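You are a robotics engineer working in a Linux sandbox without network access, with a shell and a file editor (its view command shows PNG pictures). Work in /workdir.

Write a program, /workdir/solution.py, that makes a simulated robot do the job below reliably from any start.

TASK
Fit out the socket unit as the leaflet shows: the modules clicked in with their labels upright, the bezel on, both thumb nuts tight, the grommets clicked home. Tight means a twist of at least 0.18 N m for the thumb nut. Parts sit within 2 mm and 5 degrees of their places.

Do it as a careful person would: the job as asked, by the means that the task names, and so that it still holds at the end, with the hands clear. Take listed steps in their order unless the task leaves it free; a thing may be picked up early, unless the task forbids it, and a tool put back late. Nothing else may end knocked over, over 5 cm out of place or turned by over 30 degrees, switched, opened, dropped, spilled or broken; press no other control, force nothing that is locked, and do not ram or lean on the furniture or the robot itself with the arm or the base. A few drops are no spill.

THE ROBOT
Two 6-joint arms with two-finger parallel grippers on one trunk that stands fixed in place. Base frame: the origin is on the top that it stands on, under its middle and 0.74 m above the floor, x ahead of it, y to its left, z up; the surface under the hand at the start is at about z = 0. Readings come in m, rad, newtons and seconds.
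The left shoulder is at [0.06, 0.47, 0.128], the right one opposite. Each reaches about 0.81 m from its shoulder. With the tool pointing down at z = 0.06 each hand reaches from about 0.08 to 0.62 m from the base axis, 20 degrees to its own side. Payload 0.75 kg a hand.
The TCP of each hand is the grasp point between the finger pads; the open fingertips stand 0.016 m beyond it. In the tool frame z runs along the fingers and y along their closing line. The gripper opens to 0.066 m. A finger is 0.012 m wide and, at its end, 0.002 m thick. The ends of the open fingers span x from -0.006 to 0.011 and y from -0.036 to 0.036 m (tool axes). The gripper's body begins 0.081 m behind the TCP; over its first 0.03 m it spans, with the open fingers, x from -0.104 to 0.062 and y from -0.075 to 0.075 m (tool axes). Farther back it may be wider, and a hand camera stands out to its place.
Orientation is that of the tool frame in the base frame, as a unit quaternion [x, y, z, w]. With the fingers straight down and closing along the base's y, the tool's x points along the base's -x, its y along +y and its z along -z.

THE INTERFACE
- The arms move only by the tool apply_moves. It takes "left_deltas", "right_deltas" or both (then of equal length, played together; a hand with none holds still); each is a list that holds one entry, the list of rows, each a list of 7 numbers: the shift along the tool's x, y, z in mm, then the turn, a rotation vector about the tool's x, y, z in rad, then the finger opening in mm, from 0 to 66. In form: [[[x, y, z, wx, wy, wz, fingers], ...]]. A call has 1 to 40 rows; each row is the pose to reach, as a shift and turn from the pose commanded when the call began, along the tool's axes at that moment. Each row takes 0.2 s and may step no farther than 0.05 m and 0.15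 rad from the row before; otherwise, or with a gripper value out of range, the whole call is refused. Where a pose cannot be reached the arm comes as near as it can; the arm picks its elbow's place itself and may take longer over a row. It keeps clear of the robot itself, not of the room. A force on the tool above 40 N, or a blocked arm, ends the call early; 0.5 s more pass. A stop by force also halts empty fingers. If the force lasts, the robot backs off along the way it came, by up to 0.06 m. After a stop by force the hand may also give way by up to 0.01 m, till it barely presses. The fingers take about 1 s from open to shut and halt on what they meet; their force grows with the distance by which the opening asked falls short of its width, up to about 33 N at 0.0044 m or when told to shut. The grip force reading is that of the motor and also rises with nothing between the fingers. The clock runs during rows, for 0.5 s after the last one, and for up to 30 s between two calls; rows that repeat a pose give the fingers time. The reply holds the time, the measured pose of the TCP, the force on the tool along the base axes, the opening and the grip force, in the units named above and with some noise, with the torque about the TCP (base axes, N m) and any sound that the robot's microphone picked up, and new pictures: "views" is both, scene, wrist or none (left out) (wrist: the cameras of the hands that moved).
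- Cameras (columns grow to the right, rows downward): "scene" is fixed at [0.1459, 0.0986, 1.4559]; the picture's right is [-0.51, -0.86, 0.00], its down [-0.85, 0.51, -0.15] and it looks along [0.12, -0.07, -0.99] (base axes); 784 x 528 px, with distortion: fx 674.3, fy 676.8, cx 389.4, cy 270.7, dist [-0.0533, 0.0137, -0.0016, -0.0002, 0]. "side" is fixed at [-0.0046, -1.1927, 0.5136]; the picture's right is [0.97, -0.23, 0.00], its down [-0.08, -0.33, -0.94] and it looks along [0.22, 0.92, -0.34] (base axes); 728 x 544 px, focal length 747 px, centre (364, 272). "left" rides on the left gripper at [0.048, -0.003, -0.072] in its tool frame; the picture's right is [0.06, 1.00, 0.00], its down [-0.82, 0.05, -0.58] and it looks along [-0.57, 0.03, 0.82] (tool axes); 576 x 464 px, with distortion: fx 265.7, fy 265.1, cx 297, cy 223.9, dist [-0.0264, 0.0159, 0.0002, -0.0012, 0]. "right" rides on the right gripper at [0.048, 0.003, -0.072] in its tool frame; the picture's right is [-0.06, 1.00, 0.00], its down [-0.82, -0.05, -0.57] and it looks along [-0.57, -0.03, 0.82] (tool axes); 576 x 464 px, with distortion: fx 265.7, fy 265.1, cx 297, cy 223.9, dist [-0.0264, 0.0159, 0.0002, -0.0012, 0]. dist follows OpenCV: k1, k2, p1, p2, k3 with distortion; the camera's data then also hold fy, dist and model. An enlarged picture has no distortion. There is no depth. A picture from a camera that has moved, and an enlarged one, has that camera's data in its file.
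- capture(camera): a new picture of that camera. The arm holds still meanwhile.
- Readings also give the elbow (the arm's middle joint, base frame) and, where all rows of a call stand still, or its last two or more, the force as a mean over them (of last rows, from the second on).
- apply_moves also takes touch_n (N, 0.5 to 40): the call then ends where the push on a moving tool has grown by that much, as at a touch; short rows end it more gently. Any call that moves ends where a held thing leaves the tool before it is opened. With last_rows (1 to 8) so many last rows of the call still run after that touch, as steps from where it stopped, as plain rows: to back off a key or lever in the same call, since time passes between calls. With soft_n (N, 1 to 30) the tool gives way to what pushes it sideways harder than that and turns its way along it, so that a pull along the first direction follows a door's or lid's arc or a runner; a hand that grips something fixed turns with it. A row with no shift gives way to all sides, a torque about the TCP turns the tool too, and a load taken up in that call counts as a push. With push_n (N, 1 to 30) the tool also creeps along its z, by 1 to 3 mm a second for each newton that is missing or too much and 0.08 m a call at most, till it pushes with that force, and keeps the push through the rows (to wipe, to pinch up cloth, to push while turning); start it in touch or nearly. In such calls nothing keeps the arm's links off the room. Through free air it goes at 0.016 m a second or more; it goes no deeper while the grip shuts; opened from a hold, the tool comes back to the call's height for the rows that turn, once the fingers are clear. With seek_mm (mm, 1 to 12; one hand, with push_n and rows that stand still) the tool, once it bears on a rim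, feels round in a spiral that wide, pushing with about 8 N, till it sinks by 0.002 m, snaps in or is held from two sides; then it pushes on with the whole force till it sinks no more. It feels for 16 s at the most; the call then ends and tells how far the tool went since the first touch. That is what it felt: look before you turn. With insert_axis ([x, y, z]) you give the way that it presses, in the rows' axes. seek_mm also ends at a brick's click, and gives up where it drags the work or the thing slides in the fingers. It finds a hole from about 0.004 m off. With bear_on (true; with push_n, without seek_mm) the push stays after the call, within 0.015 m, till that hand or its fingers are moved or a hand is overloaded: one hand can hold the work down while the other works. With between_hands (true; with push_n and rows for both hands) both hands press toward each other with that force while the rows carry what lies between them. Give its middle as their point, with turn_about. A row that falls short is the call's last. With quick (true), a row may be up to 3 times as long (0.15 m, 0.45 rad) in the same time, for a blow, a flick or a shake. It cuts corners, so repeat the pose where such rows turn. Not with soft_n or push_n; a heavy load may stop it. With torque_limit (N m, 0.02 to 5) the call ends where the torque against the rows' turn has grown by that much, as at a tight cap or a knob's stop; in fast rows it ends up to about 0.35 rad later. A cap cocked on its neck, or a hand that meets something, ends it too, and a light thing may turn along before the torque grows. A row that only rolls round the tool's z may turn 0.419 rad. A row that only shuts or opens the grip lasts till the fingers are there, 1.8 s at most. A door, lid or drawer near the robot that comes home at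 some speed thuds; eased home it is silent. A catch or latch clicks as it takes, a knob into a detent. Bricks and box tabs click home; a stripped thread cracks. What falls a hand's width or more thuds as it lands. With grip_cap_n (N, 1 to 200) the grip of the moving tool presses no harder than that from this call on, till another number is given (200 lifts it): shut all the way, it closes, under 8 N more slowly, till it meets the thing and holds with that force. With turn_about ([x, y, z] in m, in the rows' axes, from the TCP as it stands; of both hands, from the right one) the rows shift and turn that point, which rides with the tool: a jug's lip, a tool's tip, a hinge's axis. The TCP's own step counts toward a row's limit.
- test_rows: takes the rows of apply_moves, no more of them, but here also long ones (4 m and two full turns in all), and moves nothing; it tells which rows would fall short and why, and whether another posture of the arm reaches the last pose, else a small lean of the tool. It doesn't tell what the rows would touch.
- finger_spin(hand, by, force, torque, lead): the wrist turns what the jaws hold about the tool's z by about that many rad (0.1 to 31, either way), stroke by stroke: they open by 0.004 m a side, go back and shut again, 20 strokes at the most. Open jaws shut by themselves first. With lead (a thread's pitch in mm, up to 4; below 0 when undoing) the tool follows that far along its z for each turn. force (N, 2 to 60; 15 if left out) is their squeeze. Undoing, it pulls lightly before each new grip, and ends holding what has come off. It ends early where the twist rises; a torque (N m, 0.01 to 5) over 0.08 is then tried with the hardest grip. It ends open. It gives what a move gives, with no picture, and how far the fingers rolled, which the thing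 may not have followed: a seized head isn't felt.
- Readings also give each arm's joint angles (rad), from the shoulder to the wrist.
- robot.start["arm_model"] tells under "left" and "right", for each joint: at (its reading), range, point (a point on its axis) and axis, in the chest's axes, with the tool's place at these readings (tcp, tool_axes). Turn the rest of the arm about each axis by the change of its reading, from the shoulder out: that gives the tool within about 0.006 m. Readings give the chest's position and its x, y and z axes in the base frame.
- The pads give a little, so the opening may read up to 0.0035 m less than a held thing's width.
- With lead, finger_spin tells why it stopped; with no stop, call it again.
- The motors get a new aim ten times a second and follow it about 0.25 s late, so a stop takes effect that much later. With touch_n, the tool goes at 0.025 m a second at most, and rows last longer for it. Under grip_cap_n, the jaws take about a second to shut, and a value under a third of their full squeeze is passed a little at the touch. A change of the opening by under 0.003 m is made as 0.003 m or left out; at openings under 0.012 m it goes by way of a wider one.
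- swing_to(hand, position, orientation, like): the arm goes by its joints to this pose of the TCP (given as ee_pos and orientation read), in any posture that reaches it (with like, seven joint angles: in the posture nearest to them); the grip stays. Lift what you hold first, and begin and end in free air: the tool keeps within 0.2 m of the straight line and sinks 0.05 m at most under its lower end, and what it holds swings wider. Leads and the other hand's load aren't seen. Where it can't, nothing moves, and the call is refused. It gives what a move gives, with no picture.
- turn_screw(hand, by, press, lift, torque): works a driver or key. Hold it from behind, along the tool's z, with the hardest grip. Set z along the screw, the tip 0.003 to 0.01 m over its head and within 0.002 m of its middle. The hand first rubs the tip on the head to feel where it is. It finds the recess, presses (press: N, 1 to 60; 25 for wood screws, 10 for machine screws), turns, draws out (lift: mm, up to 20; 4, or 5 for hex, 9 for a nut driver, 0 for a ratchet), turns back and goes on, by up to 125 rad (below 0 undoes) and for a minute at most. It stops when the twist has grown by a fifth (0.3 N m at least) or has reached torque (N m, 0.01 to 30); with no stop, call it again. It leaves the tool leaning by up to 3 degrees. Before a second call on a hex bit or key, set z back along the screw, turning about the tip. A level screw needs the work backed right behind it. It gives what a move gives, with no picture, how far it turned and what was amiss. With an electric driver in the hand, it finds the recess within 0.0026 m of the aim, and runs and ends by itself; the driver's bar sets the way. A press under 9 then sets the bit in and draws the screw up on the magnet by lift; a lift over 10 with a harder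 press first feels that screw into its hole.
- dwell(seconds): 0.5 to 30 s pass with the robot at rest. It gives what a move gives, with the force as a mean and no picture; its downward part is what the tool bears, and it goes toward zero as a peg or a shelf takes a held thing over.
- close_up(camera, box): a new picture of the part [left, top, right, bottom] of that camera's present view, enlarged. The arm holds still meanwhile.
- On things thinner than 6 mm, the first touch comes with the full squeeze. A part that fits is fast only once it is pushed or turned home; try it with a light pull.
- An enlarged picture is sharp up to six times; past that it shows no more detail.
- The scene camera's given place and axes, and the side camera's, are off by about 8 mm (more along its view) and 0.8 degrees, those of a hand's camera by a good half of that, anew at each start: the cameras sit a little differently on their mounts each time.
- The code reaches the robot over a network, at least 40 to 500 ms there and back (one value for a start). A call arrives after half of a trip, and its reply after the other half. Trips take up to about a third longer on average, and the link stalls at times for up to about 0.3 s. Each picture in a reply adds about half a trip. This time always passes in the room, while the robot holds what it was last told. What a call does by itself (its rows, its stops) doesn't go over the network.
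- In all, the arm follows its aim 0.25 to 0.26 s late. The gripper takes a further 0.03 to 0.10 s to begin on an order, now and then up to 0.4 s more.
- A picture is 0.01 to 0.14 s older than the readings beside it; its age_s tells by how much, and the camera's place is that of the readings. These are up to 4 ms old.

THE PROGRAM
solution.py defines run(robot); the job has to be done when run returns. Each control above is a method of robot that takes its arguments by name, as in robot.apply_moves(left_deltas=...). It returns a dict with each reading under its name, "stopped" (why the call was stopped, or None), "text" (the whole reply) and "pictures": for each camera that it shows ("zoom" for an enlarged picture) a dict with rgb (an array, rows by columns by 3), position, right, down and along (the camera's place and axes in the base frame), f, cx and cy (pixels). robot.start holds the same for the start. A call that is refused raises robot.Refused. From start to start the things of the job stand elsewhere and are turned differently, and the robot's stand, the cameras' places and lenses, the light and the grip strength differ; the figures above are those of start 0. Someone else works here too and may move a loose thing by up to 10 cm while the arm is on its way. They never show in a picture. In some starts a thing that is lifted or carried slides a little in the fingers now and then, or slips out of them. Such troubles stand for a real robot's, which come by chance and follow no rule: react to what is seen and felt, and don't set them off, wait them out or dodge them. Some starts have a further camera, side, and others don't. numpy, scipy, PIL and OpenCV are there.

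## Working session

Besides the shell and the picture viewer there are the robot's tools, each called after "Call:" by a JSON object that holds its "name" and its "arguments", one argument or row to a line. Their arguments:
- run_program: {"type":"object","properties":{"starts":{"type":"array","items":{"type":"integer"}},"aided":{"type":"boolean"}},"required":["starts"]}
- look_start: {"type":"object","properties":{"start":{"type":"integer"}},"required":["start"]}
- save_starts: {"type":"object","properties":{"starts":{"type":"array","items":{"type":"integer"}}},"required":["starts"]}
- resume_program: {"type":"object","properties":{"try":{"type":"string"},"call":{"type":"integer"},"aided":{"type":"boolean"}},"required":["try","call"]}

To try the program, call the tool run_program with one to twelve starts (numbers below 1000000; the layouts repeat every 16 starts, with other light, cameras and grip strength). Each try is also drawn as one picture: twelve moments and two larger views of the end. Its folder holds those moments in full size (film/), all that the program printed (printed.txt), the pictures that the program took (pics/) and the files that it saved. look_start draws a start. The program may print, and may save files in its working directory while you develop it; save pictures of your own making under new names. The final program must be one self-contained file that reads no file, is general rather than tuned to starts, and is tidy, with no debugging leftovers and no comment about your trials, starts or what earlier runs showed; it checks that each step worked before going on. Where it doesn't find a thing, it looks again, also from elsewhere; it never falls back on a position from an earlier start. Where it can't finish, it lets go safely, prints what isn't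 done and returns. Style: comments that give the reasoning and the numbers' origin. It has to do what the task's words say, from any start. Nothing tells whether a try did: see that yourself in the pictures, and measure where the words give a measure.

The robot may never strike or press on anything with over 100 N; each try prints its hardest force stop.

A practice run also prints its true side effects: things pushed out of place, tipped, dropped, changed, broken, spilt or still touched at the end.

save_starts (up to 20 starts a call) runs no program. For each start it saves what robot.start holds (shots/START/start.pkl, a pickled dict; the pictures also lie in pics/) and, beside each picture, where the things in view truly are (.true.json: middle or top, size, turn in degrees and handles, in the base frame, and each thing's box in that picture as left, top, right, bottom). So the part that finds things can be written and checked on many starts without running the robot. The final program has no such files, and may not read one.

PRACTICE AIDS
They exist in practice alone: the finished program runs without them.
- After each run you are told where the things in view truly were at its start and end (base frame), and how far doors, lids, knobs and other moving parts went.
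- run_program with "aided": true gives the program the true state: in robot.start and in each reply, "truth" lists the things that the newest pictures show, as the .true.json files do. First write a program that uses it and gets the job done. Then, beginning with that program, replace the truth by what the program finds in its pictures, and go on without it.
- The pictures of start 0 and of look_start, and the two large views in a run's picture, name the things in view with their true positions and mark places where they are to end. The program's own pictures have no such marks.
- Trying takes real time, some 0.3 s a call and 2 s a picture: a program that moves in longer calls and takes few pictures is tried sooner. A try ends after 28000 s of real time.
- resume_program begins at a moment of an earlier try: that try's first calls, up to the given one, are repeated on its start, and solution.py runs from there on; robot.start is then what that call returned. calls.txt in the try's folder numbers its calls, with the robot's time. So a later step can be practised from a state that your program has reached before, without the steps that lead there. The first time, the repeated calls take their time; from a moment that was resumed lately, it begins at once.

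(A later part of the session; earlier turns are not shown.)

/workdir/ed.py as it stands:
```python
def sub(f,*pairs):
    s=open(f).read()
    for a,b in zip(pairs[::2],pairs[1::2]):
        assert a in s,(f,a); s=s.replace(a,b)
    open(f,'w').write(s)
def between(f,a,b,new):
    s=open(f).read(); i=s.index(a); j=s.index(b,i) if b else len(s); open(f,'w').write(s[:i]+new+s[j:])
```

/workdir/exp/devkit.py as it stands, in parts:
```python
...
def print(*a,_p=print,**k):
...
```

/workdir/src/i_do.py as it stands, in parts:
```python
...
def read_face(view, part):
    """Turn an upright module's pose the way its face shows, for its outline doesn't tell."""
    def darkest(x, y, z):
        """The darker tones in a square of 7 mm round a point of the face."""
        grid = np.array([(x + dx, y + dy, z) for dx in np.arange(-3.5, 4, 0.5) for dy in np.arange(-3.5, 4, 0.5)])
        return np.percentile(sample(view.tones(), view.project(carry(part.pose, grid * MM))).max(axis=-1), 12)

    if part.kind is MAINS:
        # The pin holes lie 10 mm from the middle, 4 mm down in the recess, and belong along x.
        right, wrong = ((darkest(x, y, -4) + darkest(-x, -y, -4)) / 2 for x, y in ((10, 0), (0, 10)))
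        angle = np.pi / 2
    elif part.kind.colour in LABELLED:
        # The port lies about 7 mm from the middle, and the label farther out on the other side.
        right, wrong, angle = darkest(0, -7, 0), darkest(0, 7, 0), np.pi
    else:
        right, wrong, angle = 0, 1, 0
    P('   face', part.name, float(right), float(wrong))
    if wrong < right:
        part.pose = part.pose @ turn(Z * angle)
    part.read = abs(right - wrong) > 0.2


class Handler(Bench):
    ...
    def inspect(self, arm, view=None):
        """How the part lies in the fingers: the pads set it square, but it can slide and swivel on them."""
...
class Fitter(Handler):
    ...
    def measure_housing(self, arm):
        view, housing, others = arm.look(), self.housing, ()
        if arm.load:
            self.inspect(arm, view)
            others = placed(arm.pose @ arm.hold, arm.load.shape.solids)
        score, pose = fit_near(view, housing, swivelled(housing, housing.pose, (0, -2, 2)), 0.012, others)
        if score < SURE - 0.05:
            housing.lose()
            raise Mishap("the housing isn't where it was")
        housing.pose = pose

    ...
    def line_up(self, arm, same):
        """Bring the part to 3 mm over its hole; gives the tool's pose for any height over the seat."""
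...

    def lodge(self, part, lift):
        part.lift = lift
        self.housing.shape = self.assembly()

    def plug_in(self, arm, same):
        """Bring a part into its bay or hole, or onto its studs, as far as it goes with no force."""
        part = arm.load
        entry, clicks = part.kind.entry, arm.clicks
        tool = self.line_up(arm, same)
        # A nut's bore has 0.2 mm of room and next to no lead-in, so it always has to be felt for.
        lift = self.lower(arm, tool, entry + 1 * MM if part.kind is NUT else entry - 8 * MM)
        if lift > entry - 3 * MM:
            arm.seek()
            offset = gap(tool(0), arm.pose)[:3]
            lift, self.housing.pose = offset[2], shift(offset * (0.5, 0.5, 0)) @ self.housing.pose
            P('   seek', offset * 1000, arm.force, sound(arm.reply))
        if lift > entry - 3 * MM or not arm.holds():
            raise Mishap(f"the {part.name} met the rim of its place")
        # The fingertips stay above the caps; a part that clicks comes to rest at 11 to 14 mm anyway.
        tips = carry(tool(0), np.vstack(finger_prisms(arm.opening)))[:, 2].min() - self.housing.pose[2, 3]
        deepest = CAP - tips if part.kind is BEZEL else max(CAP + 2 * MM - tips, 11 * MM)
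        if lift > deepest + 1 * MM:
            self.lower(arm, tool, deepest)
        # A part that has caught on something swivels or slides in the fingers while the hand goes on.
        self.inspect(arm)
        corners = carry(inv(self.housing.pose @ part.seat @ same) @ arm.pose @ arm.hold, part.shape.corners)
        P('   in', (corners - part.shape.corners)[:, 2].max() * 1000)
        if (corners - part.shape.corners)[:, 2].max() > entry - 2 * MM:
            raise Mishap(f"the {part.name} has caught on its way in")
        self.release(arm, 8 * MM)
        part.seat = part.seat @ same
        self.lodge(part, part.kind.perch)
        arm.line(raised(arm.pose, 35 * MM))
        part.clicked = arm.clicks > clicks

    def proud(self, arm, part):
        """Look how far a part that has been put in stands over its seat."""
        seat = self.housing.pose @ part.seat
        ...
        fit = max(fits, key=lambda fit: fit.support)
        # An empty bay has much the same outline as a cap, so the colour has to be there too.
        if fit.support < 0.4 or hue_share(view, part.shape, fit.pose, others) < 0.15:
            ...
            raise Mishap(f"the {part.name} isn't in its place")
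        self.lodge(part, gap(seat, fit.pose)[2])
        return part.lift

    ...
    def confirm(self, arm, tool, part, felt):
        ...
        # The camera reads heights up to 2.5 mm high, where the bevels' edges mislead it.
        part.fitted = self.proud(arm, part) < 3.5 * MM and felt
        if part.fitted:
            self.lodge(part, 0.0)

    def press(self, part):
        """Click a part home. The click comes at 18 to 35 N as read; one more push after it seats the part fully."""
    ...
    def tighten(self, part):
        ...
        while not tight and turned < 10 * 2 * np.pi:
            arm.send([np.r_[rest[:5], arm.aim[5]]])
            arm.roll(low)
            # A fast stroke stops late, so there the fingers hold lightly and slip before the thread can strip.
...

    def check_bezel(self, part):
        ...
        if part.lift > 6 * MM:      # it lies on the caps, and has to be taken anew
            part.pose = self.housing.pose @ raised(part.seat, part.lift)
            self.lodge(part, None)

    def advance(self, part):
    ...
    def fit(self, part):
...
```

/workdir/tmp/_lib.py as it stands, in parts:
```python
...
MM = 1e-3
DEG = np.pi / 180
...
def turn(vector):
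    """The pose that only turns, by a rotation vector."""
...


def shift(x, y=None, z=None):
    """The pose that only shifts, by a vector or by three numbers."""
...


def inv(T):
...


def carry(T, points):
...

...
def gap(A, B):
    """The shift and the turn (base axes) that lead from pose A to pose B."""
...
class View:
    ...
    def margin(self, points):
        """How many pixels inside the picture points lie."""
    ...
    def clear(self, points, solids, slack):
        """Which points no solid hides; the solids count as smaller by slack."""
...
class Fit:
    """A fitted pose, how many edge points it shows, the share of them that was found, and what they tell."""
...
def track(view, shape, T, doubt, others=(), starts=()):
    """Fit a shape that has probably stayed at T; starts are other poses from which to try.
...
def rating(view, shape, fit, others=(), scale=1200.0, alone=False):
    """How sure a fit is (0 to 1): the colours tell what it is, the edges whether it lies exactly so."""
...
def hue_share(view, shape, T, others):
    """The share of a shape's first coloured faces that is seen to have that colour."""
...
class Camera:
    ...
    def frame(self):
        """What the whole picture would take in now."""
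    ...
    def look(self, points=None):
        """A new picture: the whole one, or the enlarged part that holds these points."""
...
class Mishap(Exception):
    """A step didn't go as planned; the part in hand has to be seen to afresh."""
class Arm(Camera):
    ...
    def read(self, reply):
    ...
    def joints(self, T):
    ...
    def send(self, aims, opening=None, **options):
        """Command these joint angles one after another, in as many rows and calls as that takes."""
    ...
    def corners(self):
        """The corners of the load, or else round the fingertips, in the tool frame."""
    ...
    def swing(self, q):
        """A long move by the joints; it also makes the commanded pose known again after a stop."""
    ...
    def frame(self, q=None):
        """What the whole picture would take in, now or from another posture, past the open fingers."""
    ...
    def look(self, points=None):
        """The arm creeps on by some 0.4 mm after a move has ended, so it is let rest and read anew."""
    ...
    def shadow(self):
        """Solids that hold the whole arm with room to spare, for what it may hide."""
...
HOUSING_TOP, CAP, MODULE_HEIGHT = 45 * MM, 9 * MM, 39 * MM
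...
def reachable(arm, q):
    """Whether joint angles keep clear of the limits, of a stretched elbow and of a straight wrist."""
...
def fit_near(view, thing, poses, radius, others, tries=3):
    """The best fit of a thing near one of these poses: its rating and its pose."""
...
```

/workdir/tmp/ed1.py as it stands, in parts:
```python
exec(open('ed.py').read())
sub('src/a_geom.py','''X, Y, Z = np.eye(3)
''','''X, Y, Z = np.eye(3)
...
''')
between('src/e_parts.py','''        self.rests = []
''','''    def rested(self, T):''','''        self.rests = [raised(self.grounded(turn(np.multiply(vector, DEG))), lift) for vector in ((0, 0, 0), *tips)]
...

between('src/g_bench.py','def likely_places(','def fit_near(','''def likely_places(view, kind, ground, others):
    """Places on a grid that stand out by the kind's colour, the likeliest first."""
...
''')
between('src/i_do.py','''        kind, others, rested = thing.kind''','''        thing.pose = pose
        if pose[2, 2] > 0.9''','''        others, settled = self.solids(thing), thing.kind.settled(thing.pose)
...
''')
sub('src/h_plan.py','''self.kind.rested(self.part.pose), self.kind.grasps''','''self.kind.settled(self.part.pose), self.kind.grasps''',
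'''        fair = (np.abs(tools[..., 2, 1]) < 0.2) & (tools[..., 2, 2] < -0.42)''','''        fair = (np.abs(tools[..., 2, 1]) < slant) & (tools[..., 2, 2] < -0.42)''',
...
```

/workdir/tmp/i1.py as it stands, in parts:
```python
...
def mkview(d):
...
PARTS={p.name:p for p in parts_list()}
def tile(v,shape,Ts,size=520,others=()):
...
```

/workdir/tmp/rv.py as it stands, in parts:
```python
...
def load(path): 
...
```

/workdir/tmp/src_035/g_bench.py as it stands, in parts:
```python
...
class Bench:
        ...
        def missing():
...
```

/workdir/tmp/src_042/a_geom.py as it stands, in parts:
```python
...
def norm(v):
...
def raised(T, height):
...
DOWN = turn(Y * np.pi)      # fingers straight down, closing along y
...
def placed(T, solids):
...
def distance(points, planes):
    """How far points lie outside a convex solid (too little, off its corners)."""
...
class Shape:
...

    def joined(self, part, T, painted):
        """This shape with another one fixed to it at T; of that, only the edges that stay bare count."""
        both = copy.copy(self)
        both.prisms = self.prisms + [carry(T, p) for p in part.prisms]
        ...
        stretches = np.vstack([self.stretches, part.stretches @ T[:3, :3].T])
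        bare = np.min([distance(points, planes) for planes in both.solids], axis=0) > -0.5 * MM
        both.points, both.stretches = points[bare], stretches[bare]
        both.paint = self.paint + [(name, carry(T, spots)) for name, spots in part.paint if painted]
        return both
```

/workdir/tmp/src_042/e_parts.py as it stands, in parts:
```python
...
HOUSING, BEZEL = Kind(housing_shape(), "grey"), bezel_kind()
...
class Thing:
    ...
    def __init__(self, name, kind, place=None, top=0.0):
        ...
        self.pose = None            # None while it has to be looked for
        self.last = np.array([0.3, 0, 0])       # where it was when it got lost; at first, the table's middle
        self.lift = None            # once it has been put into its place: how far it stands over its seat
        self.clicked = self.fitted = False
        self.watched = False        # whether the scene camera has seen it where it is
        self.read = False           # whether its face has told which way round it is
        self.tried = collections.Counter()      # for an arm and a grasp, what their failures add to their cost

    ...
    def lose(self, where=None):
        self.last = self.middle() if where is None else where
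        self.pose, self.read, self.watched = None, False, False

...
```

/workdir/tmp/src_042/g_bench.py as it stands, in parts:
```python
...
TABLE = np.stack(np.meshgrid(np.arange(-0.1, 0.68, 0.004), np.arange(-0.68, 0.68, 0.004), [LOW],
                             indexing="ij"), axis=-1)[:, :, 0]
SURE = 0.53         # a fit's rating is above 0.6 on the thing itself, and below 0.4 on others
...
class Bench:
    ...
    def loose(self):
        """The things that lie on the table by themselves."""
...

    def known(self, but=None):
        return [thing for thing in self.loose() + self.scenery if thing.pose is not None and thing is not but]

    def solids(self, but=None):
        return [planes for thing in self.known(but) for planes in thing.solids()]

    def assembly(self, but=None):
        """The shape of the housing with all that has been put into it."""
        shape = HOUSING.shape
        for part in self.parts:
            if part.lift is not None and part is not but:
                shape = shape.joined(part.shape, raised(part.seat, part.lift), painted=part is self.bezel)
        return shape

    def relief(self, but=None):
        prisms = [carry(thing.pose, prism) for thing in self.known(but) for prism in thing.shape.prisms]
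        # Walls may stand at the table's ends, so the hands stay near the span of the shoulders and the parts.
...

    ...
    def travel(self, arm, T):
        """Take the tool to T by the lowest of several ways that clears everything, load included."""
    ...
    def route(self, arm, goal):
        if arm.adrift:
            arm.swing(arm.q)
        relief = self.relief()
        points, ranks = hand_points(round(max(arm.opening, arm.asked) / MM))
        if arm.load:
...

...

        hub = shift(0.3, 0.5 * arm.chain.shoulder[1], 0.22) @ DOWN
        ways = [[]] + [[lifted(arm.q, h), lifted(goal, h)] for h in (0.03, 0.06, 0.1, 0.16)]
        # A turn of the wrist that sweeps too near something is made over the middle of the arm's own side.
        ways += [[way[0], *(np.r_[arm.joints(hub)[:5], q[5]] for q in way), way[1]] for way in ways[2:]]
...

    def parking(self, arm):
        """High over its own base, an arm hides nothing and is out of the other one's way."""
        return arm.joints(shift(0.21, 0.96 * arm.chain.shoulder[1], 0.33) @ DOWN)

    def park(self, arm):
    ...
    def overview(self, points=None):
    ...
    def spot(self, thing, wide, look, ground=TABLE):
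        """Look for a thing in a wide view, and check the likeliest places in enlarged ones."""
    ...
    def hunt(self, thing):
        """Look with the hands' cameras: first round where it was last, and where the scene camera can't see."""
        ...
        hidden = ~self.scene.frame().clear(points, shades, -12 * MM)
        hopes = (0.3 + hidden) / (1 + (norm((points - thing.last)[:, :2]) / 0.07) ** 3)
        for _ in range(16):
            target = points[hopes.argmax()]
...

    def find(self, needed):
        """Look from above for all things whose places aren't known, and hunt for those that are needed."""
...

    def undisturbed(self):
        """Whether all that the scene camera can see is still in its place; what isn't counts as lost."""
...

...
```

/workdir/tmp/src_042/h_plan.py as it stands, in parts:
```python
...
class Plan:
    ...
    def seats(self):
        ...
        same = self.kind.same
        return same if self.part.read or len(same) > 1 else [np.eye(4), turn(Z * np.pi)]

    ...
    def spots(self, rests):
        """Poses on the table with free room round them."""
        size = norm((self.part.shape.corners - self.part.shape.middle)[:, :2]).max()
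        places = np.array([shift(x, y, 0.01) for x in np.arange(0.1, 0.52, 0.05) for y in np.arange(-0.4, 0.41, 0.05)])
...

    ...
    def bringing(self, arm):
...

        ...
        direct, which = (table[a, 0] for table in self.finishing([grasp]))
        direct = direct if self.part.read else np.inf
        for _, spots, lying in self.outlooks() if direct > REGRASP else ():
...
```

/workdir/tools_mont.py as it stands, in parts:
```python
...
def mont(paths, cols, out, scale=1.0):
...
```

```bash
cd /workdir; sed -n 1,129p runs/042_start91/out.txt | cut -c1-120 | awk 'NR<=32 || NR%4==0'; sed -n 129p runs/042_start91/out.txt; sed -n 162,180p runs/042_start91/out.txt | cut -c1-120; echo; sed -n 402,549p runs/042_start85/out.txt | grep -v " proud 0\| inspect\| sight\|lined" | cut -c1-150
```

```text
    1 survey housing 0.76 [ -1.9   -4.4  -25.47   0.23  -0.02   0.19]
    2 lying first mains module 0.67 [299.53 293.51  19.57]
    3 lying first mains module 0.47 [301.21 294.41  22.07]
    4 lying first mains module 0.49 [301.28 294.16  21.82]
    5 lying switch module 0.73 [371.96 287.41  19.49]
    6 lying switch module 0.50 [375.26 288.16  22.07]
    7 lying switch module 0.51 [375.25 287.91  21.82]
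    8 lying switch module 0.50 [376.4  286.21  19.53]
    9 lying charging module 0.69 [387.85 -70.43  10.59]
    10 lying laptop module 0.71 [ 223.77 -275.94   10.41]
    11 lying laptop module 0.50 [ 232.05 -260.52   21.8 ]
    12 lying laptop module 0.47 [ 223.88 -276.18   19.48]
    13 lying video module 0.58 [263.72 377.2   10.56]
    14 lying blue network module 0.72 [457.65 -88.29  10.45]
    15 lying yellow network module 0.77 [ 228.94 -193.94   10.57]
    16 lying audio module 0.73 [ 296.29 -297.71   10.45]
    17 lying audio module 0.55 [ 294.94 -294.94   21.53]
    18 lying first thumb nut 0.75 [ 343.38 -140.64    7.  ]
    19 lying second thumb nut 0.74 [ 369.08 -230.71    7.  ]
    20 lying first grommet 0.76 [172.18 278.71  14.  ]
    21 lying first grommet 0.58 [172.73 277.85  14.02]
    22 askew second mains module 0.58 [400.87  22.9   60.77]
    23 askew second mains module 0.53 [412.66  -8.97  69.65]
    24 askew second mains module 0.61 [403.18  -5.65  62.13]
    25 askew second mains module 0.56 [  0.05  -6.19  41.64 127.13 124.83  24.65]
    26 askew second mains module 0.44 [-450.34  394.25  -29.45  -33.75   14.55   77.51]
    27 second_look second mains module 0.34 [-26.3   24.21  49.04   4.42 -18.52   4.08]
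    28 askew second mains module 0.52 [434.72  -5.56  81.  ]
    29 askew second mains module 0.63 [396.71  -6.82  69.3 ]
    30 askew second mains module 0.51 [395.3   -3.02  62.86]
    31 askew second mains module 0.53 [421.43 -11.2   84.47]
    32 askew second mains module 0.54 [423.4   -8.45  87.51]
    36 askew second mains module 0.56 [444.49 -52.52  94.42]
    40 askew second mains module 0.49 [399.75  -2.14  42.28]
    44 askew second mains module 0.43 [ 111.47 -378.98   45.88]
    48 askew second mains module 0.39 [ 299.11 -520.02   20.48]
    52 askew second mains module 0.62 [533.65 -53.27  56.76]
    56 askew second mains module 0.51 [480.14 -20.09  61.6 ]
    60 askew second mains module 0.55 [158.6   55.84 113.  ]
    64 askew second mains module 0.52 [173.43 150.25 100.7 ]
    68 askew second mains module 0.32 [  34.43 -333.54   25.66]
    72 askew second mains module 0.48 [386.84 -26.4   94.74]
    76 askew second mains module 0.58 [608.14 150.9   93.15]
    80 askew second mains module 0.38 [307.95 225.63  67.51]
    84 askew second mains module 0.47 [439.34 176.47  46.36]
    88 askew second mains module 0.43 [ -42.05   32.49    7.54   23.64   52.55 -115.3 ]
    92 askew second mains module 0.79 [363.44   0.96  66.01]
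    96 askew second mains module 0.65 [400.08  -5.43  66.5 ]
    100 askew second mains module 0.33 [283.76 261.23  72.15]
    104 askew second mains module 0.58 [466.56 190.83  64.24]
    108 askew second grommet 0.44 [262.77  28.93  61.08]
    112 askew second grommet 0.25 [152.74 134.8   50.3 ]
    116 askew second grommet 0.45 [ 249.71 -193.14   43.55]
    120 askew second grommet 0.21 [275.37  -2.13  66.11]
    124 askew second grommet 0.47 [261.43  95.03 107.15]
    128 second_look second grommet 0.80 [ 6.2   1.86 -1.91  0.12 -0.08  0.01]
== survey call 444 t=1405 wall=1493 cpu=480 [[0.6, 1.3, 0.5, 0.8, 1.5, 0.8, 0.9, 2.3], [0.7, 0.6, 0.9, 1.9, 0.6, 0.7, 0.9, 1.0]] ['second mains module'] 4
    145 askew second mains module 0.65 [402.52  -5.13  42.26]
    146 askew second mains module 0.57 [  0.89 129.36  18.22  40.12   0.14  -2.11]
    147 askew second mains module 0.52 [   1.3    41.15   21.92 -165.51   -0.13    8.7 ]
    148 askew second mains module 0.49 [  0.47 119.18  11.06  56.53   0.34  -3.05]
    149 askew second mains module 0.52 [ 1.46 40.82 22.56 14.31  0.3  -0.86]
    150 second_look second mains module 0.31 [-23.03  21.97  32.34  -6.43 -22.88   3.93]
    151 askew second mains module 0.47 [183.9  103.28  65.66]
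    152 lying second mains module 0.70 [244.43 461.28  17.34]
    153 lying second mains module 0.46 [246.23 458.43  17.33]
    154 lying second mains module 0.48 [245.13 462.42  15.57]
    155 second_look second mains module 0.81 [ 5.11 -2.28  3.3   0.08 -0.52 -0.51]
    156 measure second mains module 0.82 [ 5.21 -2.59  3.65 -0.23 -0.28 -0.43]
   face second mains module 3.8218 5.1716
   grip 0.0441 0.0448
    157 inspect 0.76 [-0.7  -0.32  0.25 -0.42  0.22  0.22]
second mains module left 0 0 0 None
    158 inspect 0.71 [-0.15  0.1   0.44  0.04  0.11 -0.01]
    159 measure_housing housing 0.74 [ 0.17 -0.37 -1.36 -0.16 -0.37 -0.03]
    160 inspect 0.75 [-0.   -0.03 -0.   -0.02  0.   -0.04]

    216 measure bezel 0.84 [ 0.5  -1.12 -3.66  0.16  0.12  0.2 ]
   face bezel 0.0 1.0
   grip 0.0205 0.021
   MISS [ 0.    0.01  0.02  0.   -0.01  0.  ]
bezel right 0 0 1 None
    219 measure_housing housing 0.69 [ 1.31 -0.31  0.45 -0.87  0.1  -0.07]
   lower 0.011 [ 0.93  1.02 17.37  6.42  0.7   2.51] [-0.5 -3.2 15.2]
   seek [ 1.48 -4.45  8.87] [-3.1 -3.3 -7.2] stops so far: 1, the hardest at 40 N
   lower 0.0074 [ 0.76 -0.62  9.48  1.42  2.22 -8.78] [ -5.7 -10.9  -1. ]
   in 17.2326
Trying anew: the bezel has caught on its way in.
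bezel right 0 0 1 None
    226 measure_housing housing 0.70 [-1.39  1.58 -1.28 -0.54  0.59  0.43]
   lower 0.011 [ 0.79  1.84 17.82  7.01 -1.2   5.6 ] [ 0.4  0.8 16.6]
   seek [ 7.19 -6.6  18.12] [-1.2 -2.1 -5.6] stops so far: 1, the hardest at 40 N
Trying anew: the bezel met the rim of its place.
bezel right 0 0 1 None
    232 measure_housing housing 0.68 [-4.08  3.26 -0.56 -0.32  0.32  0.22]
   lower 0.011 [ 0.73  0.91 17.64 10.31 -1.47  0.92] [ 1.  -0.3 17. ]
   seek [ 1.06  1.7  17.56] [-1.6 -3.6 -6.5] stops so far: 1, the hardest at 40 N
Trying anew: the bezel met the rim of its place.
bezel right 0 0 1 None
    238 measure_housing housing 0.68 [ 0.2  -0.41  0.78 -0.38 -0.15  0.59]
   lower 0.011 [-0.01  0.3  14.92  8.27  3.36  5.05] [ 0.4  0.6 14.7]
   lower 0.0082 [ 0.17  0.7  14.49 11.29 -2.6   2.97] [ 1.7 -1.7 18.1]
   in 16.9809
    244 measure_housing housing 0.69 [ 0.5   0.65  0.39  0.8  -0.79  0.11]
   proud [ 0.4   0.57  0.32  6.39  0.45 15.2   0.5  15.71]
    249 measure_housing housing 0.70 [-0.26 -0.17  0.21 -0.28  0.46  0.02]
   proud [ 0.41  0.41  0.31  6.56  0.46 15.39  0.46 15.94]
    254 measure bezel 0.81 [-4.26 10.22 -2.04 -0.2  -7.29 -0.75]
   face bezel 0.0 1.0
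   grip 0.0205 0.021
bezel right 0 0 0 None
    257 measure_housing housing 0.71 [-0.84 -0.08 -0.45 -0.64 -0.22  0.02]
   lower 0.011 [ 0.31  0.2  10.64 -3.81 -0.47 -0.22] [-0.4  0.6  0.4]
   in 12.1598
    263 measure_housing housing 0.75 [-0.02  0.03  0.7   0.11  0.35  0.03]
   proud [0.84 0.17 0.84 0.18 0.79 0.17 0.38 4.86]
    268 measure_housing housing 0.75 [-0.02  0.18 -0.23 -0.07 -0.09 -0.04]
   proud [0.8  0.24 0.83 0.26 0.83 0.27 0.33 5.36]
== bezel True call 881 t=1494 wall=1215 cpu=170
    273 measure first thumb nut 0.78 [ 0.27 -0.86 -4.22  0.05  0.17 -0.9 ]
   face first thumb nut 0.0 1.0
   grip 0.0251 0.028
Trying anew: the right arm was stopped: stopped in row 5 (right hand): the held thing left the tool; the commanded pose is now the measured one.
    274 lying first thumb nut 0.75 [ 349.83 -416.7     7.  ]
    275 measure first thumb nut 0.79 [ 0.3  -0.97 -3.74  0.06  0.16 12.19]
   face first thumb nut 0.0 1.0
    276 measure first thumb nut 0.79 [ 0.01 -0.15 -0.59  0.01  0.03  5.28]
   face first thumb nut 0.0 1.0
   grip 0.0271 0.028
first thumb nut right 0 0 0 None
    279 measure_housing housing 0.76 [-0.24 -0.51  0.56  0.36  0.66 -0.09]
   lower 0.012 [-1.   -0.06 11.01  1.34  2.49  3.02] [1.7 1.2 3.5]
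   seek [-1.39  0.42  6.62] [1.  0.8 2.7] stops so far: 1, the hardest at 40 N
   in 7.5412
    285 measure_housing housing 0.75 [ 0.75 -0.82 -0.11 -0.79 -0.7  -0.27]
   proud [0.77 5.72 0.77 5.82]
   twists [0.   0.12 0.05 0.07 0.   0.06 0.05 0.05]
   stroke [-0.17  0.28 -0.48] [0.6 2.1 0.2] 0.0253 0.0532 -2.5309 -2.8 2.8 stops so far: 1, the hardest at 40 N
   stroke [ 0.09  0.64 -0.76] [ 2.2  3.6 -0.5] 0.0275 0.0117 2.7992 -2.8 2.8 stops so far: 1, the hardest at 40 N
   stroke [-0.1   0.23 -0.86] [-0.4  1.2 -0.6] 0.0275 0.0305 2.7916 -2.8 2.8 stops so far: 1, the hardest at 40 N
   stroke [-0.2   0.64 -0.86] [ 1.7  2.4 -1.8] 0.0275 -0.0148 2.7929 -2.8 2.8 stops so far: 1, the hardest at 40 N
   stroke [-0.2  -0.11 -1.06] [-0.2  0.4  0.3] 0.0271 0.0597 2.7904 -2.8 2.8 stops so far: 1, the hardest at 40 N
   stroke [-0.29  0.33 -0.76] [3.  4.6 0.7] 0.026 0.0583 2.7897 -2.8 2.8 stops so far: 1, the hardest at 40 N
   stroke [-0.48  0.02 -0.85] [ 0.2 -1.3  0.2] 0.0255 0.0649 2.7868 -2.8 2.8 stops so far: 1, the hardest at 40 N
   stroke [-7.99  5.94  0.11] [-5.9  5.1  3. ] 0.0242 -0.0482 1.693 -2.8 2.8 stops so far: 1, the hardest at 40 N stopped in row 13 (right hand): the 
   twists [ 0.    0.05 -0.03  0.1   0.1   0.14  0.18  0.25  0.16  0.36  0.47]
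   stroke [7.46 2.39 1.36] [ 1.7  8.4 -0.8] 0.0207 0.4672 -2.4809 -2.8 2.8 stops so far: 1, the hardest at 40 N
Trying anew: the right arm was stopped: stopped in row 7 (right hand): the force on the tool passed its limit at 46 N (the readings are from after the
    288 measure_housing housing 0.74 [-0.27 -1.29  0.25  0.19  0.32 -0.61]
   proud [0.74 0.09 0.74 0.24]
   twists [0.   0.27 0.33 0.31]
   stroke [-0.24  0.91 -0.44] [ 1.8  4.2 -0.1] 0.0271 0.3147 -2.7178 -2.8 2.8 stops so far: 2, the hardest at 46 N
    291 measure_housing housing 0.75 [-0.23  0.46 -0.07 -0.09 -0.17 -0.11]
   proud [ 0.75 -0.04  0.75  0.07]
```

```bash
cd /workdir; grep -h "^bezel \(left\|right\)" runs/0{35,36,42}_*/out.txt | grep -vc None; cat tmp/replay_all.txt; cat > tmp/c1.py <<'E'
exec(open('tmp/i1.py').read().split("if __name__")[0])
def cocked_poses(seat,entry):
    mouth=seat@shift(0,0,-CAP)
    return [mouth@turn(np.multiply((a,b,0),DEG))@turn(Z*c*DEG)@shift(0,0,CAP+lift*MM) for a,b in itertools.product(range(-20,21,10),repeat=2) for c in(-10,0,10) for lift in(16,26)]
B=Dummy=type('B',(),{})()
for run in sys.argv[1:]:
    S=pickle.load(open('tmp/S_%s.pkl'%run,'rb')); done=set(); ims=[]
    for s in S:
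        if s['who']!='proud' or s['call'] in done or 'module' not in s['name']: continue
        done.add(s['call']); part=PARTS[s['name']]; v=mkview(s['view'])
        best=max((x for x in S if x['who']=='proud' and x['call']==s['call']),key=lambda x:x['score'])
        if best['score']>.7 or len(ims)>7: continue
        seat=s['T']; t=time.time()
        r0=rating(v,part.shape,Fit(best['pose'],0,best['score']),s['others'],1800)
        r,pose=fit_near(v,part,cocked_poses(seat,0),.005,s['others'],6)
        g=gap(np.eye(4),inv(seat)@pose)
        print(run,s['call'],part.name,'straight %.2f rating %.2f cocked %.2f'%(best['score'],r0,r),g*np.r_[[1000]*3,[57.3]*3],'%.1fs'%(time.time()-t))
        ims.append(tile(v,part.shape,[best['pose'],pose],380,s['others']))
    if ims: mont(ims,4,'tmp/m_%s.png'%run)
E
timeout 500 python tmp/c1.py 042_start79 042_start80
```

```text
0
runs/042_start79 919 919 584
042_start79 611 blue network module straight 0.48 rating 0.43 cocked 0.71 [ -0.06 -11.63  15.62  28.55   0.45  -0.22] 1.3s
042_start79 628 blue network module straight 0.46 rating 0.42 cocked 0.60 [  0.35 -10.17  17.12  23.85   0.99   1.26] 1.2s
042_start79 633 blue network module straight 0.45 rating 0.42 cocked 0.59 [  0.82 -10.04  18.22  23.57   0.58   1.8 ] 1.2s
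042_start79 651 blue network module straight 0.43 rating 0.41 cocked 0.60 [ -0.06 -10.55  18.04  24.76   0.14   1.55] 1.1s
042_start79 657 blue network module straight 0.45 rating 0.42 cocked 0.60 [  0.23 -10.52  17.76  25.11   0.4    1.52] 1.0s
042_start79 676 blue network module straight 0.47 rating 0.43 cocked 0.60 [  0.45 -10.    17.65  24.37   0.14   1.64] 1.2s
042_start79 682 blue network module straight 0.46 rating 0.43 cocked 0.60 [  0.35 -10.18  17.72  24.18   0.34   1.84] 1.2s
042_start79 699 blue network module straight 0.52 rating 0.47 cocked 0.60 [  0.32 -10.1   18.49  24.02  -0.01   1.72] 1.0s
042_start80 145 first mains module straight 0.66 rating 0.74 cocked 0.74 [-0.54  0.21 14.09  1.38 -2.24 -0.18] 1.1s
042_start80 199 first mains module straight 0.65 rating 0.74 cocked 0.74 [-0.37  0.6  15.65  0.07  1.49 -0.38] 1.1s
042_start80 251 switch module straight 0.69 rating 0.71 cocked 0.72 [ 0.04 -0.37 10.26  0.32  0.07  0.05] 1.3s
042_start80 517 video module straight 0.70 rating 0.63 cocked 0.67 [ -3.5   -0.4   18.75  10.15 -21.53   0.61] 1.1s
```

View /workdir/tmp/m_042_start79.png

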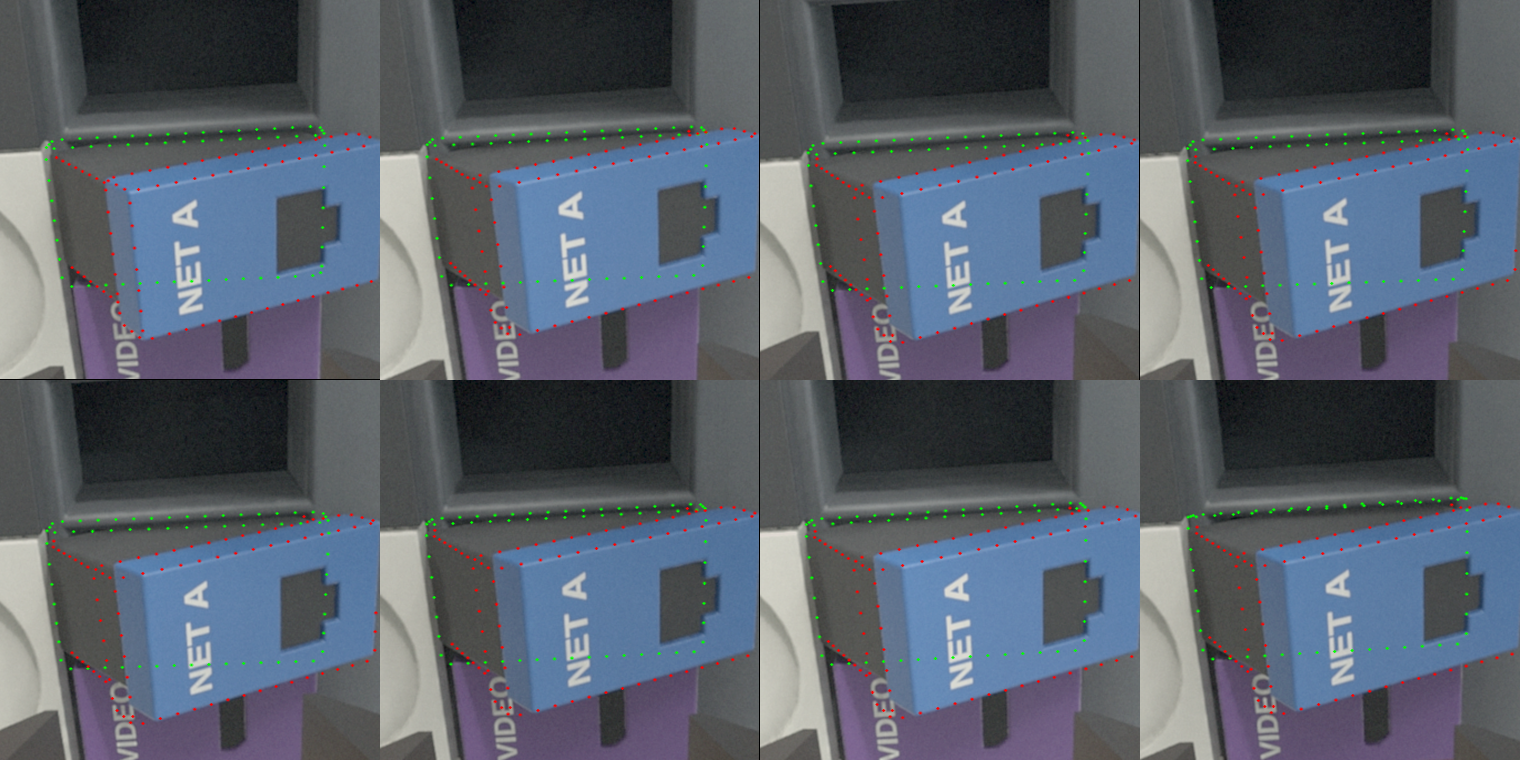

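```bash
cd /workdir; cat > tmp/e1.py <<'E'
exec(open('ed.py').read())
I='src/i_do.py'
sub(I,'''        view, housing, others = arm.look(), self.housing, ()
        if arm.load:
            self.inspect(arm, view)
            others = placed(arm.pose @ arm.hold, arm.load.shape.solids)
''','''        view, housing = arm.look(), self.housing
        others = placed(arm.pose @ arm.hold, arm.load.shape.solids) if arm.load else ()
''')
sub(I,'''        tool = self.line_up(arm, same)
        # A nut's bore''','''        tool = self.line_up(arm, same)
        part.known = False      # after a knock, the camera can't be trusted to tell how it lies in the fingers
        # A nut's bore''')
sub(I,'''        if (corners - part.shape.corners)[:, 2].max() > entry - 2 * MM:
''','''        # Let go less than 9 mm deep in its bay, a module can tip and wedge itself.
        if (corners - part.shape.corners)[:, 2].max() > min(entry - 2 * MM, 21 * MM):
''')
sub(I,'''    def lodge(self, part, lift):
        part.lift = lift
        self.housing.shape = self.assembly()
''','''    def lodge(self, part, lift, fitted=False):
        part.lift, part.fitted = lift, fitted
        self.housing.shape = self.assembly()

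    def dislodge(self, part, pose):
        """It isn't in its place after all, but at that pose or, with None, somewhere near."""
        part.lose((self.housing.pose @ part.seat)[:3, 3])
        part.pose, part.clicked = pose, False
        self.lodge(part, None)
''')
between(I,'''        # An empty bay has much the same outline''','''        self.lodge(part, gap(seat, fit.pose)[2])''','''        score = rating(view, part.shape, fit, others, 1800)
        if score < 0.6 and part.kind.entry > 25 * MM:       # a module may have tipped by up to 30 degrees
            tilts = itertools.product(range(-30, 31, 10), range(-20, 21, 10), (-10, 0, 10))
            poses = [seat @ shift(-Z * CAP) @ turn(np.multiply(tilt, DEG)) @ shift(Z * (CAP + lift * MM))
                     for tilt in tilts for lift in (16, 26)]
            better, pose = fit_near(view, part, poses, 0.005, others, 6)
            if better > max(score + 0.1, SURE) and norm(gap(seat, pose)[3:]) > 5 * DEG:
                self.dislodge(part, pose)
                raise Mishap(f"the {part.name} stands askew in its bay")
        # An empty bay has much the same outline as a cap, so the colour has to be there too.
        if fit.support < 0.4 or hue_share(view, part.shape, fit.pose, others) < 0.15:
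            self.dislodge(part, None)
            raise Mishap(f"the {part.name} isn't in its place")
''')
sub(I,'''        part.fitted = self.proud(arm, part) < 3.5 * MM and felt
        if part.fitted:
            self.lodge(part, 0.0)
''','''        if self.proud(arm, part) < 3.5 * MM and felt:
            self.lodge(part, 0.0, fitted=True)
''')
sub(I,'''            self.lodge(part, 0.0)
            part.fitted = True
''','''            self.lodge(part, 0.0, fitted=True)
''')
sub(I,'''            part.pose = self.housing.pose @ raised(part.seat, part.lift)
            self.lodge(part, None)
''','''            self.dislodge(part, self.housing.pose @ raised(part.seat, part.lift))
''')
sub(I,'''            arm.send([np.r_[rest[:5], arm.aim[5]]])
''','''            if arm.adrift:
                arm.swing(arm.q)
            arm.send([np.r_[rest[:5], arm.aim[5]]])
''')
sub(I,'part.read = abs','part.known = abs')
sub('src/h_plan.py','self.part.read or','self.part.known or','direct if self.part.read else','direct if self.part.known else')
sub('src/h_plan.py','''        """Poses on the table with free room round them."""
''','''        """Poses on the table with free room round them; the bezel is only ever put back where it was."""
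        if self.kind is BEZEL:
            return []
''')
sub('src/e_parts.py','''        self.read = False           # whether its face has told which way round it is
''','''        self.known = False          # whether it is known just how it lies, and which way round
''','self.pose, self.read, self.watched','self.pose, self.known, self.watched',
'''        self.last = np.array([0.3, 0, 0])       # where it was when it got lost; at first, the table's middle
''','''        self.last = None            # where it was when it got lost
''')
sub('src/a_geom.py','''    def joined(self, part, T, painted):
        """This shape with another one fixed to it at T; of that, only the edges that stay bare count."""
''','''    def joined(self, part, T, edged, painted):
        """This shape with another one fixed to it at T, with or without its edges and its colours."""
''','''        bare = np.min([distance(points, planes) for planes in both.solids], axis=0) > -0.5 * MM
''','''        bare = np.min([distance(points, planes) for planes in both.solids], axis=0) > -0.5 * MM
        bare[len(self.points):] &= edged
''')
G='src/g_bench.py'
sub(G,'''        """The shape of the housing with all that has been put into it."""
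''','''        """The shape of the housing with all that has been put into it; a loose part's edges aren't to be trusted."""
''','''                shape = shape.joined(part.shape, raised(part.seat, part.lift), painted=part is self.bezel)
''','''                covers = part is self.bezel
                shape = shape.joined(part.shape, raised(part.seat, part.lift), part.fitted or covers, covers)
''','''        hopes = (0.3 + hidden) / (1 + (norm((points - thing.last)[:, :2]) / 0.07) ** 3)
''','''        if thing.last is None:
            hopes = 0.03 + hidden
        else:
            hopes = (0.3 + hidden) / (1 + (norm((points - thing.last)[:, :2]) / 0.07) ** 3)
''')
between(G,'''    def find(self, needed):''','''    def undisturbed(self):''','''    def watch(self):
        """Look from above for all things whose places aren't known."""
        wide = self.overview()
        # Large things come first and dark ones last, when the modules' dark bodies are accounted for.
        for thing in sorted(self.missing(), key=lambda t: (t.kind not in (HOUSING, BEZEL), t.kind.colour == "dark")):
            self.spot(thing, wide, self.overview)
            thing.watched = thing.pose is not None

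    def find(self, needed):
        """Look for what is missing; for what is needed, also under the parked arms, and then from close by."""
        if self.missing():
            for arm in self.arms:
                self.park(arm)
            self.watch()
        for arm in self.arms:
            if set(needed) & set(self.missing()):
                self.travel(arm, self.hub(arm))
                self.watch()
        for thing in self.missing():
            if thing in needed:
                self.hunt(thing)

''')
sub(G,'''    def known(self, but=None):
        return [thing for thing in self.loose() + self.scenery if thing.pose is not None and thing is not but]
''','''    def missing(self):
        return [thing for thing in self.loose() if thing.pose is None]

    def found(self, but=None):
        return [thing for thing in self.loose() + self.scenery if thing.pose is not None and thing is not but]
''','for thing in self.known(but) for planes','for thing in self.found(but) for planes','for thing in self.known(but) for prism','for thing in self.found(but) for prism',
'''        hub = shift(0.3, 0.5 * arm.chain.shoulder[1], 0.22) @ DOWN
''','''        hub = self.hub(arm)
''','''    def parking(self, arm):''','''    def hub(self, arm):
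        """The tool's pose high over the middle of the arm's own side."""
        return shift(0.3, 0.5 * arm.chain.shoulder[1], 0.22) @ DOWN

    def parking(self, arm):''','''is made over the middle of the arm's own side.''','''is made at the hub.''',
'''"""High over its own base, an arm hides nothing and''','''"""High over its own base, an arm hides little and''')
E
python tmp/e1.py; grep -n "\.read\b\|\.known" src/*.py | grep -v "self.read(" ; cat tmp/replay_all.txt
cat > tmp/hub.py <<'E'
exec(open('tmp/rv.py').read())
b=load('runs/042_start91/state_s.pkl')
pts=TABLE[::2,::2]; sc=b.scene.frame()
def vis(qs):
    sh=[]
    for a,q in zip(b.arms,qs): a.q=q; sh+=a.shadow()
    return (sc.clear(pts.reshape(-1,3),sh,-.02)&(sc.margin(pts.reshape(-1,3))>10)).reshape(pts.shape[:2])
pk=[b.parking(a) for a in b.arms]
ims=[]
for T in (b.hub,lambda a:shift(0.12, 0.4*a.chain.shoulder[1], 0.25)@DOWN):
    hb=[a.joints(T(a)) for a in b.arms]; print(hb,[reachable(a,q) for a,q in zip(b.arms,hb)])
    im=np.dstack([vis(pk),vis([hb[0],pk[1]]),vis([pk[0],hb[1]])]).astype('u1')*255
    for y in (.47,-.47): cv2.circle(im,(int((y+.68)/.008),int(.16/.008)),6,(128,128,128),1)
    cv2.rectangle(im,(int((.68-.53)/.008),int(.106/.008)),(int((.68+.49)/.008),int(.65/.008)),(0,140,255))
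    ims.append(cv2.resize(im[::-1,::-1],None,fx=4,fy=4,interpolation=cv2.INTER_NEAREST))
mont(ims,2,'tmp/m.png')
E
timeout 100 python tmp/hub.py
```

```text
src/e_parts.py:211:        self.known = False          # whether it is known just how it lies, and which way round
src/e_parts.py:227:        self.pose, self.known, self.watched = None, False, False
src/h_plan.py:58:        return same if self.part.known or len(same) > 1 else [np.eye(4), turn(Z * np.pi)]
src/h_plan.py:115:        direct = direct if self.part.known else np.inf
src/i_do.py:24:    part.known = abs(right - wrong) > 0.2
src/i_do.py:213:        part.known = False      # after a knock, the camera can't be trusted to tell how it lies in the fingers
runs/042_start79 919 919 584
[array([-0.76, -0.08,  1.7 ,  0.01,  1.55, -0.74]), array([ 0.77, -0.08,  1.7 ,  0.03,  1.5 ,  0.72])] [np.True_, np.True_]
[array([-1.35, -0.23,  1.76,  0.01,  1.65, -1.33]), array([ 1.36, -0.24,  1.76,  0.03,  1.59,  1.3 ])] [np.True_, np.True_]
```

View /workdir/tmp/m.png

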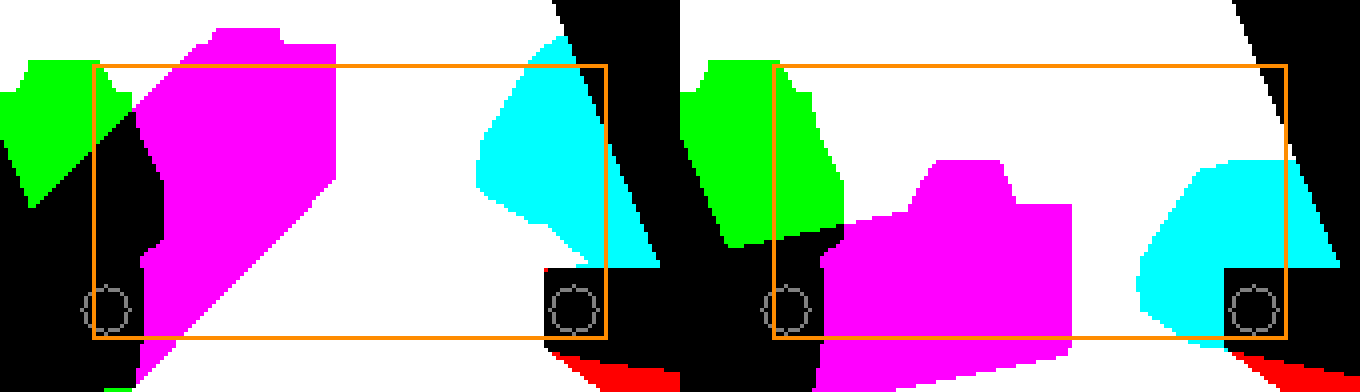

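```bash
cd /workdir; cat > tmp/e2.py <<'E'
exec(open('ed.py').read())
G='src/g_bench.py'
sub(G,'''        hub = self.hub(arm)
''','''        hub = shift(0.3, 0.5 * arm.chain.shoulder[1], 0.22) @ DOWN
''','''    def hub(self, arm):
        """The tool's pose high over the middle of the arm's own side."""
        return shift(0.3, 0.5 * arm.chain.shoulder[1], 0.22) @ DOWN

''','','''is made at the hub.''','''is made over the middle of the arm's own side.''',
'''self.travel(arm, self.hub(arm))''','''self.travel(arm, shift(0.14, 0.45 * arm.chain.shoulder[1], 0.25) @ DOWN)''')
E
python tmp/e2.py; sleep 560; cat tmp/replay_all.txt
```

```text
runs/042_start79 919 919 584
runs/042_start81 1082 1082 540
runs/042_start82 1124 1124 545
runs/042_start83 1033 1033 512
runs/042_start84 1082 1082 511
```

```bash
cd /workdir; cat > tmp/i3.py <<'E'
exec(open('tmp/i1.py').read().split("if __name__")[0])
def sequences(run):
    S=pickle.load(open('tmp/S_%s.pkl'%run,'rb')); out=[]
    for i,s in enumerate(S):
        # first inspect after a take, then whole-picture inspect, measure_housing, (inspect, sight)*
        if s['who']=='inspect' and i+2<len(S) and S[i+1]['who']=='inspect' and S[i+2]['who']=='measure_housing' and S[i-1]['who']!='sight':
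            seq=[s,S[i+1]]; j=i+3
            while j+1<len(S) and S[j]['who']=='inspect' and S[j+1]['who']=='sight': seq.append(S[j]); j+=2
            out.append(seq)
    return out
def foot(shape,A,B):
    d=carry(inv(A)@B,shape.corners)-shape.corners; low=shape.corners[:,2]<shape.corners[:,2].min()+1e-4
    return np.r_[d[low].mean(0)*1000]
if __name__=='__main__':
  R=[]
  for run in sys.argv[1:]:
    for seq in sequences(run):
        sh=PARTS[seq[0]['name']].shape; C0=C=inv(seq[0]['view']['pose'])@seq[0]['pose']; tr=[]
        for s in seq[2:]:
            v=mkview(s['view']); T=v.pose@C
            f=track(v,sh,T,s['doubt'],(),[x@inv(s['T'])@T for x in s['starts']]); C=inv(v.pose)@f.pose; tr.append((f.support,foot(sh,C0,C)))
        old=foot(sh,C0,inv(seq[-1]['view']['pose'])@seq[-1]['pose']); R.append((run,seq[0]['name'],old,tr[-1][1]))
        if max(norm(old[:2]),*(norm(t[1][:2]) for t in tr))>.7: print(run,seq[0]['call'],seq[0]['name'][:12],'first %.2f'%seq[0]['score'],'old',old,'new',*['%.2f %s'%t for t in tr])
  print(len(R),np.percentile([norm(r[2][:2]) for r in R],[50,90,97,100]),np.percentile([norm(r[3][:2]) for r in R],[50,90,97,100]))
E
timeout 550 python tmp/i3.py $(ls tmp/S_*.pkl | sed 's/tmp.S_//; s/.pkl//')
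```

```text
035_start62 164 first mains  first 0.75 old [ 0.7  -0.04 -5.04] new 0.74 [ 0.71  0.07 -5.12] 0.75 [ 0.7  -0.04 -5.04]
035_start62 539 video module first 0.78 old [11.54 -0.78  4.72] new 0.78 [0.04 0.01 0.18] 0.78 [-0.02 -0.06  0.2 ] 0.77 [-0.03 -0.31  0.39] 0.76 [-0.08 -0.44  0.47]
035_start62 736 blue network first 0.81 old [3.74 1.44 1.52] new 0.79 [ 0.13  0.28 -0.08] 0.79 [3.74 1.44 1.52]
035_start62 841 blue network first 0.83 old [-0.22 -2.81  1.57] new 0.77 [-0.08 -1.66  0.6 ] 0.79 [-0.33 -1.96  0.68] 0.80 [-0.65 -2.35  0.84] 0.79 [-0.22 -2.81  1.56]
035_start62 1055 blue network first 0.80 old [ 0.4  -0.29  3.48] new 0.77 [-0.23 -0.03 -0.07] 0.76 [ 1.18 -0.08  0.04] 0.77 [ 0.4  -0.29  3.48]
035_start63 429 laptop modul first 0.83 old [ 0.14 -1.05  0.52] new 0.74 [-0.3  -0.22  0.25] 0.78 [ 0.13 -1.05  0.52]
035_start64 112 first mains  first 0.66 old [ 1.49 -0.17  0.4 ] new 0.67 [ 1.47 -0.19  0.46] 0.69 [ 1.49 -0.14  0.4 ]
035_start66 395 laptop modul first 0.84 old [ 0.58  0.42 -0.03] new 0.83 [-0.06  0.01 -0.12] 0.76 [ 0.58  0.43 -0.03]
035_start66 542 blue network first 0.84 old [ 0.62  0.43 -0.04] new 0.82 [-0.11  0.02 -0.07] 0.77 [ 0.62  0.43 -0.04]
035_start66 752 bezel first 0.75 old [-2.55  0.06  0.42] new 0.83 [-2.41  0.06  0.42] 0.83 [-2.55  0.06  0.42]Traceback (most recent call last):
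  File "/workdir/tmp/i3.py", line 22, in <module>
    old=foot(sh,C0,inv(seq[-1]['view']['pose'])@seq[-1]['pose']); R.append((run,seq[0]['name'],old,tr[-1][1]))
                                                                                                   ~~^^^^
IndexError: list index out of range
```

```bash
cd /workdir; sed -i 's/            out.append(seq)/            out+=[seq]*(len(seq)>2)/' tmp/i3.py; timeout 550 python tmp/i3.py $(ls tmp/S_*.pkl | sed 's/tmp.S_//; s/.pkl//') | tail -n +11; cat tmp/replay_all.txt | wc -l
```

```text
035_start68 731 audio module first 0.82 old [-0.17 -0.43  0.29] new 0.73 [-0.71 -0.39  0.35] 0.74 [-0.17 -0.43  0.29]
042_start79 289 charging mod first 0.82 old [ 0.24 -1.55  0.94] new 0.68 [ 0.05 -0.51  0.38] 0.71 [-0.14 -0.43  0.31] 0.66 [ 0.14 -0.47  0.33] 0.69 [ 0.24 -1.55  0.94]
042_start79 391 laptop modul first 0.81 old [ 0.03 -2.39 -0.66] new 0.67 [-0.21 -0.37 -1.65] 0.64 [-0.24 -1.01 -1.34] 0.72 [ 0.03 -2.39 -0.66]
042_start79 478 video module first 0.80 old [-0.11 -1.12 -4.09] new 0.75 [-0.06 -0.62 -4.27] 0.73 [-0.12 -1.12 -4.1 ]
042_start79 553 blue network first 0.81 old [-0.06 -2.57 -4.08] new 0.64 [-0.13 -1.16 -4.24] 0.72 [-0.11 -1.02 -4.88] 0.68 [ 0.04 -1.01 -4.96] 0.74 [-0.23 -2.59 -4.13] 0.69 [-0.05 -2.57 -4.08]
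042_start80 401 laptop modul first 0.81 old [0.12 1.65 1.19] new 0.67 [0.13 0.77 1.11] 0.76 [0.13 1.65 1.19]
042_start80 564 blue network first 0.80 old [0.29 0.67 0.72] new 0.63 [-0.46  0.33  0.57] 0.64 [ 0.33 -0.45  0.59]
042_start80 638 yellow netwo first 0.82 old [1.74 2.84 2.13] new 0.75 [0.31 0.4  0.53] 0.70 [0.26 0.36 0.64]
042_start82 533 blue network first 0.81 old [-0.78 -0.15  0.56] new 0.75 [-0.33 -0.12  0.29] 0.75 [-0.77 -0.13  0.55]
042_start82 748 bezel first 0.66 old [-4.02  0.08  0.37] new 0.68 [0.31 0.05 0.17] 0.68 [0.   0.05 0.12]
042_start83 712 bezel first 0.79 old [ 0.57 -0.03 -0.1 ] new 0.77 [ 0.9  -0.03 -0.12] 0.80 [ 0.57 -0.03 -0.1 ]
042_start84 580 yellow netwo first 0.81 old [-1.08 -0.05  0.35] new 0.80 [-0.36  0.07  0.28] 0.77 [-1.08 -0.05  0.36]
168 [ 0.28  0.72  2.57 11.57] [0.27 0.57 1.65 4.01]
5
```

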